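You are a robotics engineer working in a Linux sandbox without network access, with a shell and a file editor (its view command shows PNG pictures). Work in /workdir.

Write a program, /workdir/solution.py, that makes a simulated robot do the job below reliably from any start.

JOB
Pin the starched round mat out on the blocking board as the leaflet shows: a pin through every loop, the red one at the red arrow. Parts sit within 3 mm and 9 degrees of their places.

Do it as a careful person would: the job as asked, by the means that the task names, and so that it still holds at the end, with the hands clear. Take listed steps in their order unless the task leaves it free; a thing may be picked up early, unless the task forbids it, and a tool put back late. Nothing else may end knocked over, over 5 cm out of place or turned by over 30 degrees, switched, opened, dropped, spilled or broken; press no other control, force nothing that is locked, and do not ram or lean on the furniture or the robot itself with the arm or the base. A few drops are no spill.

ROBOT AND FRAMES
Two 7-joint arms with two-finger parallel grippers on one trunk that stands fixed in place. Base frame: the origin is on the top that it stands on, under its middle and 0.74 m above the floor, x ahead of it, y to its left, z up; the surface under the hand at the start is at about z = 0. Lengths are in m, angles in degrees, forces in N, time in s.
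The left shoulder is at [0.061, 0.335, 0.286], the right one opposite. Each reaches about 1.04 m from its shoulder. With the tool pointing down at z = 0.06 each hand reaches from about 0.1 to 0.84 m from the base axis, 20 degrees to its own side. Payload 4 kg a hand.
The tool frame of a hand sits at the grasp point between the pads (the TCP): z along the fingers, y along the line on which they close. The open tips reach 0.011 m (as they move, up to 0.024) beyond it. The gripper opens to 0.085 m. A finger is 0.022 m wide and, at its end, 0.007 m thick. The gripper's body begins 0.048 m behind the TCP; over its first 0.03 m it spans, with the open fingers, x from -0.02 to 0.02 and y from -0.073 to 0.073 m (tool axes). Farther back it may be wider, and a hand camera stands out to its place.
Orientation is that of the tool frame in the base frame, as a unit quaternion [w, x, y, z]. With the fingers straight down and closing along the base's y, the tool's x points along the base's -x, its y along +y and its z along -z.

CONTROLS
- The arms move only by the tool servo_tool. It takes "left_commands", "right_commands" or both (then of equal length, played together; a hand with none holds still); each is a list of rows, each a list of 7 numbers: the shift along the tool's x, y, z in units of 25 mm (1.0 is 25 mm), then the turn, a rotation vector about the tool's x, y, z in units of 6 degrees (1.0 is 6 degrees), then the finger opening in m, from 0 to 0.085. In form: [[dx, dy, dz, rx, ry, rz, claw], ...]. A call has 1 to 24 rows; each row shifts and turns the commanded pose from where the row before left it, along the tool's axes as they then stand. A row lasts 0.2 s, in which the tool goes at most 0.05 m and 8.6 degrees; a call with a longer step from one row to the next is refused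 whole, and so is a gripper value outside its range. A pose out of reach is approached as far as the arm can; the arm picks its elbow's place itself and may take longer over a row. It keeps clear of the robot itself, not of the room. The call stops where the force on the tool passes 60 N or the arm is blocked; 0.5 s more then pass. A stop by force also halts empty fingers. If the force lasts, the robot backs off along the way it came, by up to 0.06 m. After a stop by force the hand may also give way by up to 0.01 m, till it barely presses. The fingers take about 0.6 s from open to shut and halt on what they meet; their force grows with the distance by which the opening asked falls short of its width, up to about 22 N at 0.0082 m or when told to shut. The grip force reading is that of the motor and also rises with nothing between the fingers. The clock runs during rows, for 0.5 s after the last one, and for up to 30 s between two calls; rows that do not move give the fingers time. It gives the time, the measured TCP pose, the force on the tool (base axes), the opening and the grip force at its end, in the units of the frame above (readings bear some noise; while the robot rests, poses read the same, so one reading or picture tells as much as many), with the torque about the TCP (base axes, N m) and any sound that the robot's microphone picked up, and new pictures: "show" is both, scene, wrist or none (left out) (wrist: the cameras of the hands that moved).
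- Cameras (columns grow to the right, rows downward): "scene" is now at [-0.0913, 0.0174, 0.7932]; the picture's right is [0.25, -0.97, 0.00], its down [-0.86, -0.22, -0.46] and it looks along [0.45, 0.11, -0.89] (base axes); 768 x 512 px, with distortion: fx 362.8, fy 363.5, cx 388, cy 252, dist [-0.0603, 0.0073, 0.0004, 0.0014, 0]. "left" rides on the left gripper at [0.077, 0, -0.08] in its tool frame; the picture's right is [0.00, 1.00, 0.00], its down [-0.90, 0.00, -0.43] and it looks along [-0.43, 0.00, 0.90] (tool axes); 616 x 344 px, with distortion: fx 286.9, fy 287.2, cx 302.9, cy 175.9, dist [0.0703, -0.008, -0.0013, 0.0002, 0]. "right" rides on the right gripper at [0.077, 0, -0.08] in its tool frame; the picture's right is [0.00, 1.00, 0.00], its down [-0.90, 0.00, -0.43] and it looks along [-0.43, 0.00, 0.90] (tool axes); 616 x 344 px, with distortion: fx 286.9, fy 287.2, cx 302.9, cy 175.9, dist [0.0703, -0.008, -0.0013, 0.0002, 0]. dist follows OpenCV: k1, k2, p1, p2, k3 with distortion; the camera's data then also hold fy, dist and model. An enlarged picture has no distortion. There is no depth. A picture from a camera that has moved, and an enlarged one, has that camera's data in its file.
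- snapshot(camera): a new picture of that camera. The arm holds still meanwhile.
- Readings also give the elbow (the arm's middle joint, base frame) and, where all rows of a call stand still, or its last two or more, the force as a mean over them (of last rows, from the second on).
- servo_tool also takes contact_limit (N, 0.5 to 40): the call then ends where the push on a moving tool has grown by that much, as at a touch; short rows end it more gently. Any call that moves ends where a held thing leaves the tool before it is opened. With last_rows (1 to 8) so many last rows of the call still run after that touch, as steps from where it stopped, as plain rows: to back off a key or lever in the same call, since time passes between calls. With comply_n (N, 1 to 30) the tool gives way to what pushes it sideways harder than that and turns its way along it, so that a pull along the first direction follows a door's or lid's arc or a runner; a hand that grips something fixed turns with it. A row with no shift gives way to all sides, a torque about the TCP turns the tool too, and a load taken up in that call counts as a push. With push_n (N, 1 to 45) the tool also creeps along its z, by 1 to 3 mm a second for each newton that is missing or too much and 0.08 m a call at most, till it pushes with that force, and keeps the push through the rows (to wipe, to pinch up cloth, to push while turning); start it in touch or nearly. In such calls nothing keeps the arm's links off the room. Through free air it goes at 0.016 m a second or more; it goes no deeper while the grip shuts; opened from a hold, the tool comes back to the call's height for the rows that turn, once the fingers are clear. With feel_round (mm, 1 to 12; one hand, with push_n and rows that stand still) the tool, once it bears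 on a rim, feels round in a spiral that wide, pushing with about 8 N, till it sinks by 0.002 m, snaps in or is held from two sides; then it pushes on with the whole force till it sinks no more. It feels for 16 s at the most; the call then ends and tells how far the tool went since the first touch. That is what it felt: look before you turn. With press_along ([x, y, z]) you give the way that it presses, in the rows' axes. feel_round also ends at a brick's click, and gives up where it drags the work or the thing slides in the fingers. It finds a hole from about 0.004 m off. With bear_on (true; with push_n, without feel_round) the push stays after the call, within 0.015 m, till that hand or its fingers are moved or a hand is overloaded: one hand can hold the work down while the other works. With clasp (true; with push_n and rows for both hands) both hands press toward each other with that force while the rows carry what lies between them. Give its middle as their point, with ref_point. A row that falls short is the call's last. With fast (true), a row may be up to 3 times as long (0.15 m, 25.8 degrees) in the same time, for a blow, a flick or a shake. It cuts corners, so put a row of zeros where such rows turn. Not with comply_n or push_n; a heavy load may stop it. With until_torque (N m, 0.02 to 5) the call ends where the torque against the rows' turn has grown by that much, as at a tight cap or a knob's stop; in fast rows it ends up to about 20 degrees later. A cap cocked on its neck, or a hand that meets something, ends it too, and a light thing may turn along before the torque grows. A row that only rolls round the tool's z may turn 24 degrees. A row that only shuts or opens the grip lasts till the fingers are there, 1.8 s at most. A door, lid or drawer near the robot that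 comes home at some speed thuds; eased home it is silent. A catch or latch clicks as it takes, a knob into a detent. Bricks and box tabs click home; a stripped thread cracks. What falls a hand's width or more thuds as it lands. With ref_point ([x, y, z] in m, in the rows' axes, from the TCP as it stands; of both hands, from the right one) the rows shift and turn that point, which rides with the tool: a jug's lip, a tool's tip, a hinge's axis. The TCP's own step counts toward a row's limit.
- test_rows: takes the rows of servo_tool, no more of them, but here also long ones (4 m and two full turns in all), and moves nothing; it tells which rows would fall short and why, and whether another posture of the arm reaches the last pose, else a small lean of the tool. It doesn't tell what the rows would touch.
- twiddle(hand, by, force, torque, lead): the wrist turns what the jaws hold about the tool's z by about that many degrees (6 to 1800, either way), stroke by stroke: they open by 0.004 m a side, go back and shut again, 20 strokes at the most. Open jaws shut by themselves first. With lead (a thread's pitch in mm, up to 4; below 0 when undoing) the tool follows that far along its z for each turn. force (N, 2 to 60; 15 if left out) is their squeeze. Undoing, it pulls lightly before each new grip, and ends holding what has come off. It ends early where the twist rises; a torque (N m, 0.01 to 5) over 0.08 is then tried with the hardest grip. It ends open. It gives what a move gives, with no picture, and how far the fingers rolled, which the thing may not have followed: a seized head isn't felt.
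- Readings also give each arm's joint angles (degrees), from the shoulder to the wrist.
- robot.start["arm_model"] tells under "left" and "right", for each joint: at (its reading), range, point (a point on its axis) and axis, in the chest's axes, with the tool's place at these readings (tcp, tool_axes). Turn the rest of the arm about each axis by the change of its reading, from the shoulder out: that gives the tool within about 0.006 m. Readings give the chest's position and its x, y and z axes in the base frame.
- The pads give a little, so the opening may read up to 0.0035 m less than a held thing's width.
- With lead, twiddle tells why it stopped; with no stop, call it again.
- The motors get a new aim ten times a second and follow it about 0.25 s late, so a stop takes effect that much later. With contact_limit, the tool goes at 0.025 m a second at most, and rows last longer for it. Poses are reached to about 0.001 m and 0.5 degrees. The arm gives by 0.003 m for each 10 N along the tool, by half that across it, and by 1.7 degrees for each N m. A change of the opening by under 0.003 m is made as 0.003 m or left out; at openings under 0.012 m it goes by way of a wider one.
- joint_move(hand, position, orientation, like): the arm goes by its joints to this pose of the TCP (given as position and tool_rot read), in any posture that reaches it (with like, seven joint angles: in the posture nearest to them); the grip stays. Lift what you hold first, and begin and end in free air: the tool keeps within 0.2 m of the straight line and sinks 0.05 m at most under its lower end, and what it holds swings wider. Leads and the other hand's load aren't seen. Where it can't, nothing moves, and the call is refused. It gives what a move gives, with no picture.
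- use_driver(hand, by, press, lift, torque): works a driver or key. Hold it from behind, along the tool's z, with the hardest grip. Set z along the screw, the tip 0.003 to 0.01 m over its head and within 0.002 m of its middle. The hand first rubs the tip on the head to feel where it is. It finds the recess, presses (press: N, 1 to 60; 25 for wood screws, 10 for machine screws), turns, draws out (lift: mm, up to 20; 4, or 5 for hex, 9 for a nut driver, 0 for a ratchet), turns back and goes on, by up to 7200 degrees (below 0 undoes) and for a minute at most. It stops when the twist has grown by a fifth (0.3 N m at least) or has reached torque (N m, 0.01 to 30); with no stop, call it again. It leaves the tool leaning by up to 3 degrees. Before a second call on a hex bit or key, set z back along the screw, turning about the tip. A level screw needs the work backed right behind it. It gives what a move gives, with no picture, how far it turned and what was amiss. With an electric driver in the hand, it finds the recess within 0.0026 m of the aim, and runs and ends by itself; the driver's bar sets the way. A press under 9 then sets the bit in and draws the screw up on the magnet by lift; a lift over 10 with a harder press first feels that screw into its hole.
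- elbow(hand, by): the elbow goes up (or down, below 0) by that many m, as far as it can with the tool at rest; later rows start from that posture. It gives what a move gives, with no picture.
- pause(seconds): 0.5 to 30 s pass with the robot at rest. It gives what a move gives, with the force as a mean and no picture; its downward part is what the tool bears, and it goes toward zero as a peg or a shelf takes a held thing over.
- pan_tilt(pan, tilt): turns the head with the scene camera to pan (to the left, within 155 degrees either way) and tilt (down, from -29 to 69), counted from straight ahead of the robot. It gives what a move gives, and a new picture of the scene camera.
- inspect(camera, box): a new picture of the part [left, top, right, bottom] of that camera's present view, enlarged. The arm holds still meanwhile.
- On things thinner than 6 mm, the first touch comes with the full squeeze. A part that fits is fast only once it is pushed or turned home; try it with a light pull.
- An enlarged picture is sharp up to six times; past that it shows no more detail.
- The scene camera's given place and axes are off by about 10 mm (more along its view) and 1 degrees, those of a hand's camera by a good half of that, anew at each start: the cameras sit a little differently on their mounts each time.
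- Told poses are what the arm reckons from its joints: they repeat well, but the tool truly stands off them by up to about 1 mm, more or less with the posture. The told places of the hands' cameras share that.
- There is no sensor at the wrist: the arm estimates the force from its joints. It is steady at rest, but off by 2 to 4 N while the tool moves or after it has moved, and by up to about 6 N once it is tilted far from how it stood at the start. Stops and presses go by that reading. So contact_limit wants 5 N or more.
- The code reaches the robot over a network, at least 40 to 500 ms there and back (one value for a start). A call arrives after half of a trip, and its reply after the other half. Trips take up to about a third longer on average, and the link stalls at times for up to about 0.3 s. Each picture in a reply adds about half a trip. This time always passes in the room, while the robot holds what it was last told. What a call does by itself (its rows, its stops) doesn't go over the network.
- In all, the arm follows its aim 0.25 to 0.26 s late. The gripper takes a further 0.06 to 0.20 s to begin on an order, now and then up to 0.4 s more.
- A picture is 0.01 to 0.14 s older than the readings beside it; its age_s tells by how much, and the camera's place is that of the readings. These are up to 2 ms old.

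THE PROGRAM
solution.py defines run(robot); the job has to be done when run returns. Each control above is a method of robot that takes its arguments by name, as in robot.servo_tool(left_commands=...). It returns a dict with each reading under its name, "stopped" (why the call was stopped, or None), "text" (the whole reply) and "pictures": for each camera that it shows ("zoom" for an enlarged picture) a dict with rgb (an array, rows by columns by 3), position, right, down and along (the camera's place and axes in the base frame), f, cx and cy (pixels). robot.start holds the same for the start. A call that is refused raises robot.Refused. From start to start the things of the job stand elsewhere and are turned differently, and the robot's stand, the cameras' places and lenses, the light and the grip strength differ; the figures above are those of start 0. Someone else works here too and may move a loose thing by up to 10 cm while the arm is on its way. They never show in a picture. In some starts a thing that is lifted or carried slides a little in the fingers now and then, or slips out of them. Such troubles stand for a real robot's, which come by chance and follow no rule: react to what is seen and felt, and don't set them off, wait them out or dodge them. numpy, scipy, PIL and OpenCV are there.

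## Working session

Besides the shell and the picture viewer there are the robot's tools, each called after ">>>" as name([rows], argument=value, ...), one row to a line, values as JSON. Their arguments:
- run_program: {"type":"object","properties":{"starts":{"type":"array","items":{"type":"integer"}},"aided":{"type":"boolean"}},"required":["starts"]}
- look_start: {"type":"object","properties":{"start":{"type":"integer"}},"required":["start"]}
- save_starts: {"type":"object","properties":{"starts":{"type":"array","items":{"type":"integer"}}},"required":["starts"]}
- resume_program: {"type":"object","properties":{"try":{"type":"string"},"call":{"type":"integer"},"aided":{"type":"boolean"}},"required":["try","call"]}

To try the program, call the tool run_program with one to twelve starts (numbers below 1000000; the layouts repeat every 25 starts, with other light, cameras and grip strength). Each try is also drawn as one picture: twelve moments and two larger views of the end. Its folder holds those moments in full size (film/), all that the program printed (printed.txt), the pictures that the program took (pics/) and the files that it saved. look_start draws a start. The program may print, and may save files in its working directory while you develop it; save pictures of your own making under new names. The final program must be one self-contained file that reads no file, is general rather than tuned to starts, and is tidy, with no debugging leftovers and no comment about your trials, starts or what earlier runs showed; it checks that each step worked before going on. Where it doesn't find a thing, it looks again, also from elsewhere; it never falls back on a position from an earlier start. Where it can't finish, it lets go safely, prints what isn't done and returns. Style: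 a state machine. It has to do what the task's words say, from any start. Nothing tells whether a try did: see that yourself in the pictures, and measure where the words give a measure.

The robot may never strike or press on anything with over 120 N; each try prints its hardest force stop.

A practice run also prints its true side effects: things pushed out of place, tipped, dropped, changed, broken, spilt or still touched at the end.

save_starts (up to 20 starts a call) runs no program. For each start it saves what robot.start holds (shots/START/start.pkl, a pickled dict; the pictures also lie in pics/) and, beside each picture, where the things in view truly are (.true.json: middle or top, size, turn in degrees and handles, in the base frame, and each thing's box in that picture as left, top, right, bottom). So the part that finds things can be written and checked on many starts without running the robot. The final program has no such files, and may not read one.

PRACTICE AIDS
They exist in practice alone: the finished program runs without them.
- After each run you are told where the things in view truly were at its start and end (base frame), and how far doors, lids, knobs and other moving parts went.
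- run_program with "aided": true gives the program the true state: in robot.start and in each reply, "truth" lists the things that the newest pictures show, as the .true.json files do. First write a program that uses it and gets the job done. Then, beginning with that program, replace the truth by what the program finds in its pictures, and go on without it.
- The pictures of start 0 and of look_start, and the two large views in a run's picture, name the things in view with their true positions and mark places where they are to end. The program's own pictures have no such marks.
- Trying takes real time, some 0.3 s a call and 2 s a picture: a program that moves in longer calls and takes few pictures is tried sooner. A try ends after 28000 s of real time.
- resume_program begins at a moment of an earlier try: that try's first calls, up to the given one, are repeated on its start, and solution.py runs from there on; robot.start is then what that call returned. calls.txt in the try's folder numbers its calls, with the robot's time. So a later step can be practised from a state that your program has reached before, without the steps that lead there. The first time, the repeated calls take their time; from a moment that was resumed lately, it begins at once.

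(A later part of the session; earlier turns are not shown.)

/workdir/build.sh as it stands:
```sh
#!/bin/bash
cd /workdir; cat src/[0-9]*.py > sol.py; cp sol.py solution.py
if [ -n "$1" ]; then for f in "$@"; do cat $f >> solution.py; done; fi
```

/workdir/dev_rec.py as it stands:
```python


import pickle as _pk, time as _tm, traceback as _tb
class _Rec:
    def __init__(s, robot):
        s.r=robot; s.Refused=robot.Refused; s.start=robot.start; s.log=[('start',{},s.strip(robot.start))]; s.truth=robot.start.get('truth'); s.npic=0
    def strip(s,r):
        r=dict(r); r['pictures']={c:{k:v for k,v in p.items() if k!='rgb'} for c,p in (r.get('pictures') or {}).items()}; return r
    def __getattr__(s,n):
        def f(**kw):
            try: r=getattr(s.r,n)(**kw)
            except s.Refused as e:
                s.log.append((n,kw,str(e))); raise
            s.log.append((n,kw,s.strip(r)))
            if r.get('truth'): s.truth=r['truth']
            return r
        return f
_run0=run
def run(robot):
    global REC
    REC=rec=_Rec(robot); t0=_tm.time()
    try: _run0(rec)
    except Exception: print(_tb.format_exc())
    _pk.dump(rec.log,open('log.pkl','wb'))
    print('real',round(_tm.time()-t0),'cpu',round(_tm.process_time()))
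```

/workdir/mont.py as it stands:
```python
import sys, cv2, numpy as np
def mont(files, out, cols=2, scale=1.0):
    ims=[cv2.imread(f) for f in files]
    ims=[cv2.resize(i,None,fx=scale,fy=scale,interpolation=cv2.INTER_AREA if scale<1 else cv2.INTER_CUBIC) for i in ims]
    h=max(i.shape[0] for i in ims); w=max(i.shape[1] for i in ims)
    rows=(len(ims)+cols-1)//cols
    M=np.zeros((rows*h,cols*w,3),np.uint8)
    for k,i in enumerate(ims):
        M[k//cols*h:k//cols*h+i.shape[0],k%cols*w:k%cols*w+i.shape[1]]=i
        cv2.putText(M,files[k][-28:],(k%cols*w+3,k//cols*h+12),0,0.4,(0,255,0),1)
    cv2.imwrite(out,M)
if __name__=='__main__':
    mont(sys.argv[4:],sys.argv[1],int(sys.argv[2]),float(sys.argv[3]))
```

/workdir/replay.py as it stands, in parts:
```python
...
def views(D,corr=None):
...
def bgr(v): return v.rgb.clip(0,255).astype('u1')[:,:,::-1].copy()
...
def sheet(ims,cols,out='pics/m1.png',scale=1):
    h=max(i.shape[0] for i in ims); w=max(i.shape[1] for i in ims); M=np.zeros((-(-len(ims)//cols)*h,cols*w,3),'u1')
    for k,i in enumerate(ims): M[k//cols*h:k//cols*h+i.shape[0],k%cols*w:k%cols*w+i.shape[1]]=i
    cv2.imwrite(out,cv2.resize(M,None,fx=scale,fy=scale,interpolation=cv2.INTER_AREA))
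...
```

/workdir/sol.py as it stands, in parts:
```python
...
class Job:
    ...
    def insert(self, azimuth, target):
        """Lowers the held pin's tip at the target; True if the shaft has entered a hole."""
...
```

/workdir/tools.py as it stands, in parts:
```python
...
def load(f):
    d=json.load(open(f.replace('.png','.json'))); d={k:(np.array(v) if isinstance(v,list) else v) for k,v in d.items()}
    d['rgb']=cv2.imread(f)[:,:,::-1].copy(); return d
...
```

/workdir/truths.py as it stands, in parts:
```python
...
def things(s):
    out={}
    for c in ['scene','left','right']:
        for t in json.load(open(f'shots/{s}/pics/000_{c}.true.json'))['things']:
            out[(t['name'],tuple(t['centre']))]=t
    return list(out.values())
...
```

View /workdir/runs/009_start0/film.png

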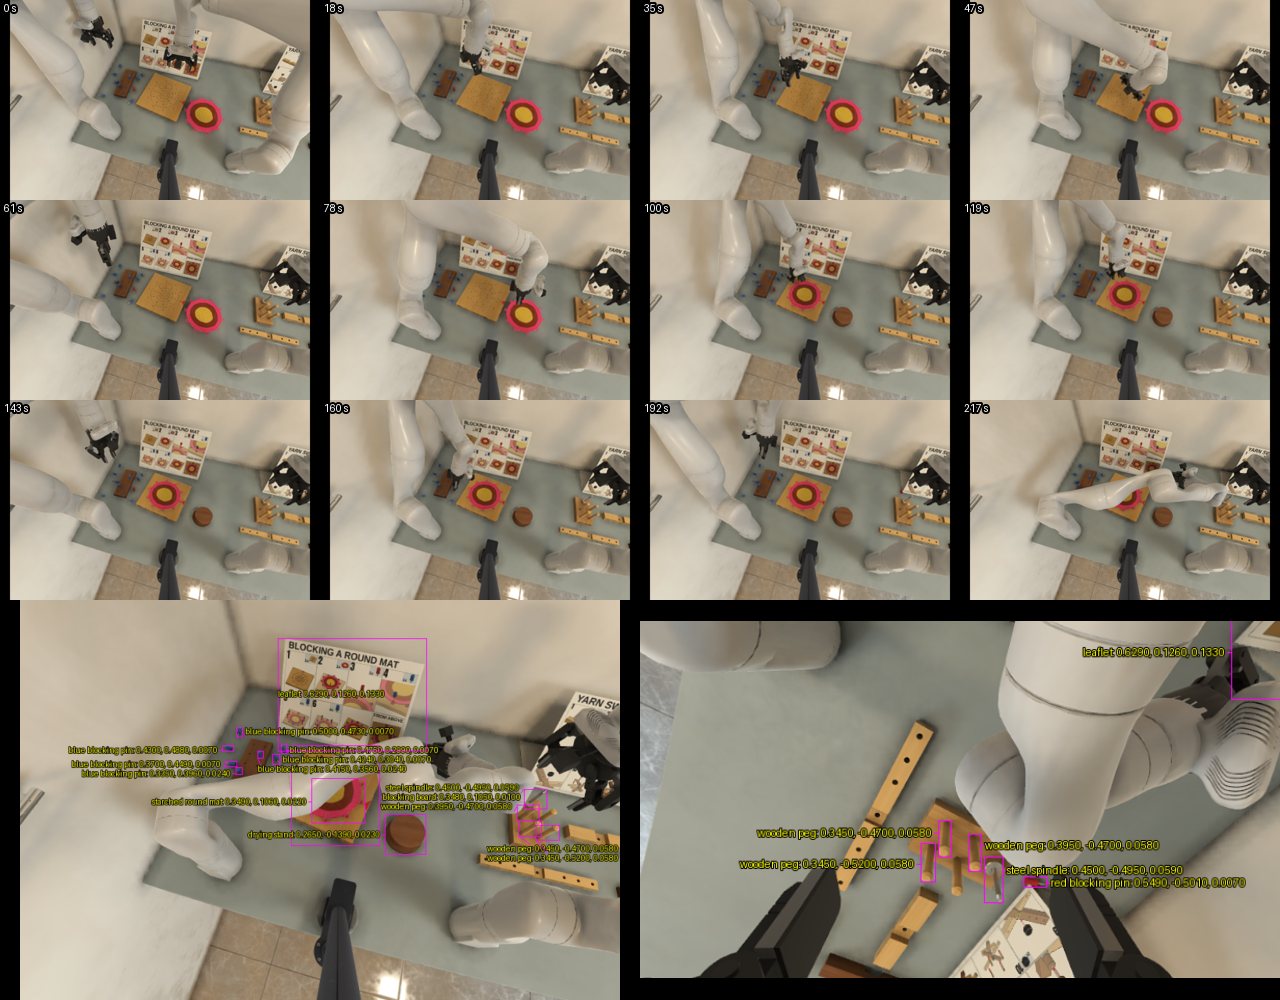

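```bash
cd /workdir && sed -n 84,118p runs/009_start0/calls.txt | cut -c1-260; cat runs/009_start20/trace.txt | head -40; python3 -c "
import pickle,numpy as np
L=pickle.load(open('runs/009_start0/log.pkl','rb'))
for i in range(84,117):
    n,kw,r=L[i]
    if isinstance(r,str): print(i,n,kw,r); continue
    if 'left_position' in r: print(i,n,r['t'],r['left_position'],r['left_joint angles'],r['left_finger_gap'],r['left_gripper_force'], np.round(kw.get('like',[0]),0))
"
```

```text
84 149.2 s inspect
85 151.3 s servo_tool
86 154.8 s joint_move
87 157.6 s joint_move
88 160.4 s joint_move
89 160.7 s inspect
90 162.5 s servo_tool
91 163.5 s servo_tool
92 165.4 s servo_tool
93 166.8 s servo_tool
94 168.5 s servo_tool
95 170.2 s servo_tool
96 175.8 s joint_move
97 178.8 s joint_move
98 181.9 s joint_move
99 183.2 s servo_tool
100 185.8 s joint_move
101 188.0 s joint_move
102 188.3 s inspect
103 188.8 s inspect
104 191.6 s joint_move
105 191.8 s snapshot
106 195.2 s joint_move
107 195.4 s snapshot
108 198.1 s joint_move
109 200.2 s joint_move
110 202.6 s joint_move
111 203.7 s joint_move
112 204.0 s inspect
113 204.3 s snapshot
114 207.2 s servo_tool
115 208.8 s servo_tool
116 210.3 s servo_tool
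[0] t=0.0 survey_room
   calibrate (1, array([ 0. ,  6.3, 10.3]), array([0.3126, 0.3549]), np.float64(2.09), np.float64(0.03))
[3] t=5.4 calibrate_cameras
   calibrate (5, array([0.1, 0.4, 6.6]), array([0.3282, 0.3613]), np.float64(2.13), np.float64(0.16))
   calibrate (1, array([ 3. , -4.9, 20.8]), array([0.3282, 0.3613]), np.float64(2.13), np.float64(0.02))
[25] t=48.1 locate_mat
   mat_error 246.46
[32] t=59.5 grip_mat
[39] t=69.7 lay_mat
[47] t=82.5 check_mat
   SETBACK the mat does not show on the board
[49] t=85.3 recover
[49] t=85.3 locate_mat
   mat_error 8.11
[54] t=91.5 grip_mat
[61] t=101.6 lay_mat
[64] t=105.9 check_mat
   SETBACK the mat does not show on the board
[66] t=108.7 recover
[66] t=108.7 locate_mat
   mat_error 1.8
[71] t=114.8 check_mat
   SETBACK the mat does not show on the board
[73] t=116.7 recover
[73] t=116.7 locate_mat
   mat_error 1.98
[78] t=122.8 check_mat
   SETBACK the mat does not show on the board
[80] t=124.6 recover
[80] t=124.6 locate_mat
   SETBACK the mat is not where it was seen
[85] t=130.7 recover
[85] t=130.7 locate_mat
   SETBACK the mat is not where it was seen
[90] t=136.8 recover
[90] t=136.8 locate_mat
   mat_error 2.07
[95] t=142.8 check_mat
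   SETBACK the mat does not show on the board
[97] t=144.6 recover
85 servo_tool 151.3 [0.371, 0.3475, 0.0986] [-14.2, 26.8, -0.1, 120.2, -15.3, 44.4, 146.2] 0.026 0.1 [0]
86 joint_move 154.8 [0.3505, 0.3305, 0.0825] [-2.4, 27.6, 0.3, 122.7, -3.4, 41.0, 109.7] 0.026 0.1 [ -2.  28.   0. 123.  -3.  41. 109.]
87 joint_move 157.6 [0.3425, 0.3142, 0.0719] [8.3, 28.3, -1.2, 125.4, 10.3, 37.5, 71.1] 0.026 0.0 [  9.  28.   0. 125.   9.  37.  72.]
88 joint_move 160.4 [0.344, 0.2887, 0.0663] [20.8, 28.8, -0.1, 128.0, 21.7, 34.0, 35.1] 0.026 0.1 [ 21.  29.   0. 128.  22.  34.  35.]
90 servo_tool 162.5 [0.3439, 0.2888, 0.0663] [20.8, 28.8, -0.1, 128.0, 21.7, 34.0, 35.1] 0.0501 0.0 [0]
91 servo_tool 163.5 [0.3432, 0.2916, 0.0558] [20.9, 30.4, 0.6, 128.6, 22.6, 31.8, 34.5] 0.0501 0.1 [0]
92 servo_tool 165.4 [0.3418, 0.2981, 0.0315] [21.4, 34.3, 2.6, 130.1, 24.7, 26.3, 32.8] 0.0501 0.1 [0]
93 servo_tool 166.8 [0.3416, 0.2992, 0.0277] [21.5, 34.9, 3.0, 130.4, 25.1, 25.4, 32.5] 0.0501 0.0 [0]
94 servo_tool 168.5 [0.3416, 0.2991, 0.0277] [21.5, 34.8, 3.0, 130.3, 25.1, 25.4, 32.5] 0.0381 21.5 [0]
95 servo_tool 170.2 [0.3411, 0.2993, 0.0728] [19.0, 27.4, -0.4, 128.8, 22.1, 34.5, 36.4] 0.0381 21.6 [0]
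96 joint_move 175.8 [0.4388, 0.2018, 0.0839] [25.7, 33.2, 0.4, 109.3, 12.9, 42.9, -4.6] 0.0381 21.4 [ 25.  33.  -0. 109.  14.  43.  -5.]
97 joint_move 178.8 [0.5037, 0.0796, 0.1081] [32.6, 38.7, 1.4, 90.2, 4.0, 51.0, -46.3] 0.0381 21.8 [ 32.  39.   0.  90.   5.  52. -47.]
98 joint_move 181.9 [0.529, -0.0556, 0.1437] [38.5, 44.7, 1.2, 70.4, -4.0, 60.1, -88.0] 0.0 17.6 [ 38.  45.   1.  70.  -4.  60. -89.]
99 servo_tool 183.2 [0.529, -0.0555, 0.1437] [38.5, 44.7, 1.1, 70.4, -4.0, 60.1, -88.0] 0.0 18.0 [0]
100 joint_move 185.8 [0.4671, 0.1866, 0.2979] [19.6, 15.9, 2.1, 89.5, -2.4, 72.2, -87.5] 0.0 17.7 [ 19.  16.   1.  89.  -2.  72. -88.]
101 joint_move 188.0 [0.2796, 0.336, 0.3556] [-0.7, -12.9, 0.9, 108.5, 0.2, 84.3, -88.7] 0.0 17.5 [ -0. -13.   1. 108.   0.  84. -89.]
104 joint_move 191.6 [0.3827, 0.3322, 0.2611] [13.0, 9.0, 0.5, 107.7, 14.5, 70.0, -118.3] 0.0 17.5 [  13.    9.    0.  108.   15.   70. -118.]
106 joint_move 195.2 [0.317, 0.0776, 0.261] [55.5, 11.0, -2.1, 105.2, 17.0, 66.8, -104.8] 0.0 18.0 [  57.   11.    0.  105.   16.   67. -104.]
108 joint_move 198.1 [0.3968, 0.1035, 0.1833] [49.2, 37.3, -0.5, 86.8, 21.3, 82.0, -102.1] 0.0 17.7 [  49.   37.   -2.   87.   22.   82. -103.]
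109 joint_move 200.2 [0.4444, 0.1635, 0.0842] [42.6, 63.6, 1.1, 68.4, 25.4, 97.1, -99.1] 0.0 18.1 [  42.   64.   -1.   68.   27.   98. -100.]
110 joint_move 202.6 [0.5343, -0.1454, 0.0879] [67.9, 78.8, 2.0, 34.6, 54.0, 91.7, -118.4] 0.0 18.2 [  67.   79.   -0.   35.   56.   92. -119.]
111 joint_move 203.7 [0.5341, -0.1459, 0.0388] [68.0, 83.9, 2.6, 31.9, 53.4, 90.3, -120.3] 0.0 18.0 [  67.   84.   -0.   32.   56.   91. -121.]
114 servo_tool 207.2 [0.5342, -0.1456, 0.0846] [67.5, 79.1, 0.6, 34.4, 55.3, 92.0, -118.7] 0.0 17.8 [0]
115 joint_move {'hand': 'left', 'position': [0.5342057357060117, -0.14533588271694264, 0.13494462749761416], 'orientation': [-0.17118624716308464, 0.8137074317482627, 0.2958909308146142, 0.4701319403758128], 'like': [67.50385824180032, 74.68295745627398, 0.6027867526887358, 35.204087308523, 55.48004909499757, 94.02254159502559, -115.70210767501544]} it found no way there; nothing moved
116 servo_tool 208.8 [0.5343, -0.1456, 0.0845] [67.5, 79.1, 0.6, 34.4, 55.3, 92.0, -118.8] 0.0 17.8 [0]
```

```bash
cd /workdir && python3 -c "
import pickle,numpy as np
L=pickle.load(open('runs/009_start0/log.pkl','rb'))
for i in range(77,len(L)):
    n,kw,r=L[i]
    if isinstance(r,str): continue
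    T=r.get('truth') or []
    p=[t for t in T if 'red' in t['name']]
    if r['pictures']: print(i,n,r.get('t'),kw.get('camera'),[(t['centre'],t['yaw']) for t in p])
print(L[98][2]['text'])
print(L[99][2]['text'])
"; ls runs/009_start0/pics | tail -8
```

```text
77 inspect None left [([0.339, 0.304, 0.007], 105.0)]
79 inspect None scene [([0.339, 0.304, 0.007], 105.0)]
80 inspect None scene [([0.339, 0.304, 0.007], 105.0)]
82 snapshot None left [([0.339, 0.304, 0.007], 105.0)]
84 inspect None left [([0.339, 0.304, 0.007], 105.0)]
89 inspect None left [([0.339, 0.304, 0.007], 105.0)]
102 inspect None scene [([0.549, -0.501, 0.007], -74.0)]
103 inspect None scene [([0.549, -0.501, 0.007], -74.0)]
105 snapshot None left [([0.549, -0.501, 0.007], -74.0)]
107 snapshot None left [([0.549, -0.501, 0.007], -74.0)]
112 inspect None left [([0.549, -0.501, 0.007], -74.0)]
113 snapshot None left [([0.549, -0.501, 0.007], -74.0)]
t: 181.9
left_position: [0.529, -0.0556, 0.1437]
left_tool_rot: [0.049, 0.897, 0.439, -0.002]
left_wrist_force: [0.3, -0.7, -1.0]
left_torque: [0.16, 0.04, 0.02]
left_finger_gap: 0.0
left_gripper_force: 17.6
left_joint angles: [38.5, 44.7, 1.2, 70.4, -4.0, 60.1, -88.0]
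left_elbow: [0.295, 0.1499, 0.585]
right_position: [0.2793, -0.3356, 0.3558]
right_tool_rot: [0.001, 0.499, 0.867, 0.001]
right_wrist_force: [0.6, 1.5, 1.0]
right_torque: [-0.14, 0.11, 0.16]
right_finger_gap: 0.0851
right_gripper_force: 0.1
right_joint angles: [0.0, -13.0, 1.4, 108.6, 0.3, 84.2, 121.4]
right_elbow: [-0.0341, -0.3349, 0.6959]
chest position: [-0.0002, 0.0001, 0.2857]
chest axes: [[1.0, 0.0, 0.0], [0.0, 1.0, 0.0], [0.0, 0.0, 1.0]]
head pan, tilt: [14.2, 62.4]
stopped (left hand): the held thing left the tool; the commanded pose is now the measured one
t: 183.2
left_position: [0.529, -0.0555, 0.1437]
left_tool_rot: [0.049, 0.897, 0.439, -0.002]
left_wrist_force: [0.4, -0.6, -1.1]
left_mean force: [0.36, -0.64, -1.07]
left_torque: [0.16, 0.04, 0.03]
left_finger_gap: 0.0
left_gripper_force: 18.0
left_joint angles: [38.5, 44.7, 1.1, 70.4, -4.0, 60.1, -88.0]
left_elbow: [0.295, 0.1499, 0.585]
right_position: [0.2793, -0.3356, 0.3557]
right_tool_rot: [0.001, 0.499, 0.867, 0.001]
right_wrist_force: [0.6, 1.5, 1.0]
right_mean force: [0.55, 1.58, 1.0]
right_torque: [-0.16, 0.12, 0.17]
right_finger_gap: 0.0851
right_gripper_force: 0.1
right_joint angles: [0.0, -13.0, 1.3, 108.6, 0.3, 84.2, 121.4]
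right_elbow: [-0.0341, -0.3349, 0.6959]
left joints allow a turn about the tool's z of: [300.0, -110.0]
chest position: [-0.0002, 0.0001, 0.2857]
chest axes: [[1.0, 0.0, 0.0], [0.0, 1.0, 0.0], [0.0, 0.0, 1.0]]
head pan, tilt: [14.2, 62.4]
132_left.json
132_left.png
134_left.json
134_left.png
140_zoom.json
140_zoom.png
141_left.json
141_left.png
```

```bash
cd /workdir && ./build.sh dev_rec.py dev_trace.py && cat > /tmp/a.py <<'E'
import sys; sys.path.insert(0,'/workdir')
from replay import *
S=pickle.load(open('runs/009_start0/snap.pkl','rb'))
for i,n,b in S:
    d=pickle.loads(b)
    if i in (82,107,113): print(i,n,d['pin'],[(p['colour'],p['head'].round(3)) for p in d['world']['loose']])
rig,out,get=views('runs/009_start0',d['corr'])
ims=[]
for k,(i,c,r) in enumerate(out):
    if i in (102,103,105,107,112,113): ims.append(cv2.resize(bgr(get(k)),(616,344)))
sheet(ims,2)
E
python3 /tmp/a.py
```

```text
82 inspect_pin {'colour': 'red', 'head': array([0.34799866, 0.30615056, 0.007     ]), 'axis': None, 'tries': 0} [('red', array([0.348, 0.306, 0.007])), ('blue', array([0.265, 0.294, 0.007])), ('blue', array([0.431, 0.309, 0.007])), ('blue', array([0.469, 0.293, 0.007])), ('blue', array([0.335, 0.397, 0.031])), ('blue', array([0.416, 0.356, 0.031])), ('blue', array([0.251, 0.484, 0.007])), ('blue', array([0.372, 0.441, 0.007])), ('blue', array([0.429, 0.479, 0.007])), ('blue', array([0.514, 0.473, 0.007]))]
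107 inspect_pin {'colour': 'red', 'head': array([ 0.60906428, -0.08193406,  0.007     ]), 'axis': None, 'tries': 0} [('red', array([ 0.609, -0.082,  0.007])), ('blue', array([0.263, 0.295, 0.007])), ('blue', array([0.254, 0.484, 0.007])), ('blue', array([0.429, 0.48 , 0.007])), ('blue', array([0.511, 0.473, 0.007])), ('blue', array([0.371, 0.442, 0.007])), ('blue', array([0.334, 0.397, 0.031])), ('blue', array([0.415, 0.355, 0.031])), ('blue', array([0.43 , 0.309, 0.007])), ('blue', array([0.469, 0.293, 0.007]))]
113 recover {'colour': 'red', 'head': array([ 0.60906428, -0.08193406,  0.007     ]), 'axis': None, 'tries': 1} [('blue', array([0.263, 0.295, 0.007])), ('blue', array([0.254, 0.484, 0.007])), ('blue', array([0.429, 0.48 , 0.007])), ('blue', array([0.511, 0.473, 0.007])), ('blue', array([0.371, 0.442, 0.007])), ('blue', array([0.334, 0.397, 0.031])), ('blue', array([0.415, 0.355, 0.031])), ('blue', array([0.43 , 0.309, 0.007])), ('blue', array([0.469, 0.293, 0.007]))]
```

View /workdir/pics/m1.png

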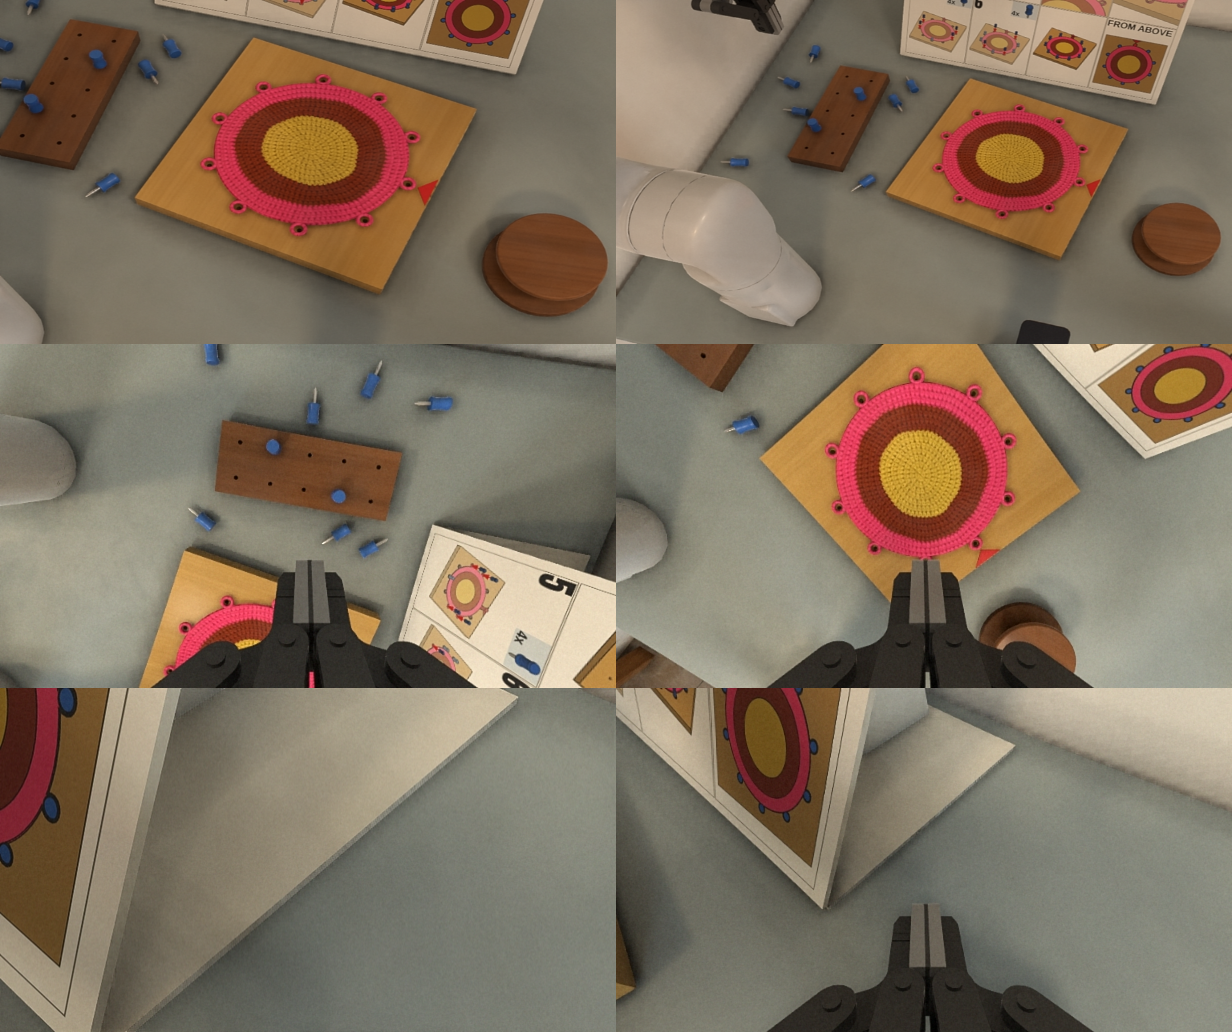

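```bash
cd /workdir && cat truths.py && python3 -c "
from truths import things
import collections,numpy as np
for s in range(25):
    T=things(s)
    T=T if isinstance(T,list) else list(T.values())
    o=[t for t in T if not any(k in t['name'] for k in('pin','mat','board','drying'))]
    b=[t for t in T if 'board' in t['name']][0]; m=[t for t in T if 'mat' in t['name']][0]
    print(s,b['centre'][:2],m['centre'][:2],dict(collections.Counter(t['name'] for t in o)), 'maxy other',max([t['centre'][1] for t in o if t['name']!='leaflet']+[-9]))
"; python3 mont.py pics/m1.png 3 0.55 shots/{1,3,7,8,12,16}/pics/000_scene.png
```

```text
import json,pickle
def things(s):
    out={}
    for c in ['scene','left','right']:
        for t in json.load(open(f'shots/{s}/pics/000_{c}.true.json'))['things']:
            out[(t['name'],tuple(t['centre']))]=t
    return list(out.values())
if __name__=='__main__':
  for s in range(25):
    d=pickle.load(open(f'shots/{s}/start.pkl','rb'))
    T=things(s)
    print(s,'L',d['left_position'],'R',d['right_position'],d['chest position'][2])
    print('   ',' | '.join(f"{t['name'][-9:]} {t['centre']} {t['yaw']}" for t in T if 'blocking pin' not in t['name']))
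    P=[t for t in T if 'blocking pin' in t['name']]
    print('   pins',len(P),'standing',sum(t['tilt']<45 for t in P), 'x',min(t['centre'][0] for t in P),max(t['centre'][0] for t in P),'y',min(t['centre'][1] for t in P),max(t['centre'][1] for t in P), set(tuple(t['size']) for t in T if 'leaf' not in t['name']) if s<3 else '')
0 [0.348, 0.105] [0.265, -0.139] {'leaflet': 1} maxy other -9
1 [0.321, 0.173] [0.391, -0.075] {'leaflet': 1} maxy other -9
2 [0.371, 0.141] [0.346, -0.099] {'leaflet': 1} maxy other -9
3 [0.348, 0.148] [0.25, -0.128] {'leaflet': 1} maxy other -9
4 [0.381, 0.142] [0.245, -0.131] {'leaflet': 1} maxy other -9
5 [0.36, 0.181] [0.376, -0.093] {'leaflet': 1} maxy other -9
6 [0.381, 0.131] [0.325, -0.144] {'leaflet': 1} maxy other -9
7 [0.296, 0.367] [0.327, 0.115] {'leaflet': 1, 'wooden peg': 2} maxy other -0.22
8 [0.278, 0.029] [0.133, -0.14] {'leaflet': 1} maxy other -9
9 [0.358, 0.115] [0.371, -0.161] {'leaflet': 1} maxy other -9
10 [0.353, 0.138] [0.272, -0.144] {'leaflet': 1} maxy other -9
11 [0.337, 0.301] [0.351, 0.054] {'wooden peg': 3} maxy other -0.27
12 [0.376, 0.09] [0.351, -0.149] {'leaflet': 1} maxy other -9
13 [0.369, 0.14] [0.361, -0.118] {'leaflet': 1} maxy other -9
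14 [0.361, 0.107] [0.303, -0.167] {'leaflet': 1} maxy other -9
15 [0.353, 0.119] [0.333, -0.126] {'leaflet': 1} maxy other -9
16 [0.374, 0.225] [0.377, -0.037] {'leaflet': 1, 'wooden peg': 1} maxy other -0.37
17 [0.377, 0.097] [0.293, -0.158] {'leaflet': 1} maxy other -9
18 [0.359, 0.119] [0.345, -0.176] {'leaflet': 1} maxy other -9
19 [0.372, 0.146] [0.291, -0.165] {'leaflet': 1} maxy other -9
20 [0.328, 0.361] [0.327, 0.12] {'wooden peg': 2} maxy other -0.22
21 [0.343, 0.352] [0.364, 0.061] {'wooden peg': 2} maxy other -0.27
22 [0.369, 0.115] [0.306, -0.107] {'leaflet': 1} maxy other -9
23 [0.396, 0.12] [0.327, -0.125] {'leaflet': 1} maxy other -9
24 [0.298, 0.134] [0.367, -0.154] {'leaflet': 1} maxy other -9
```

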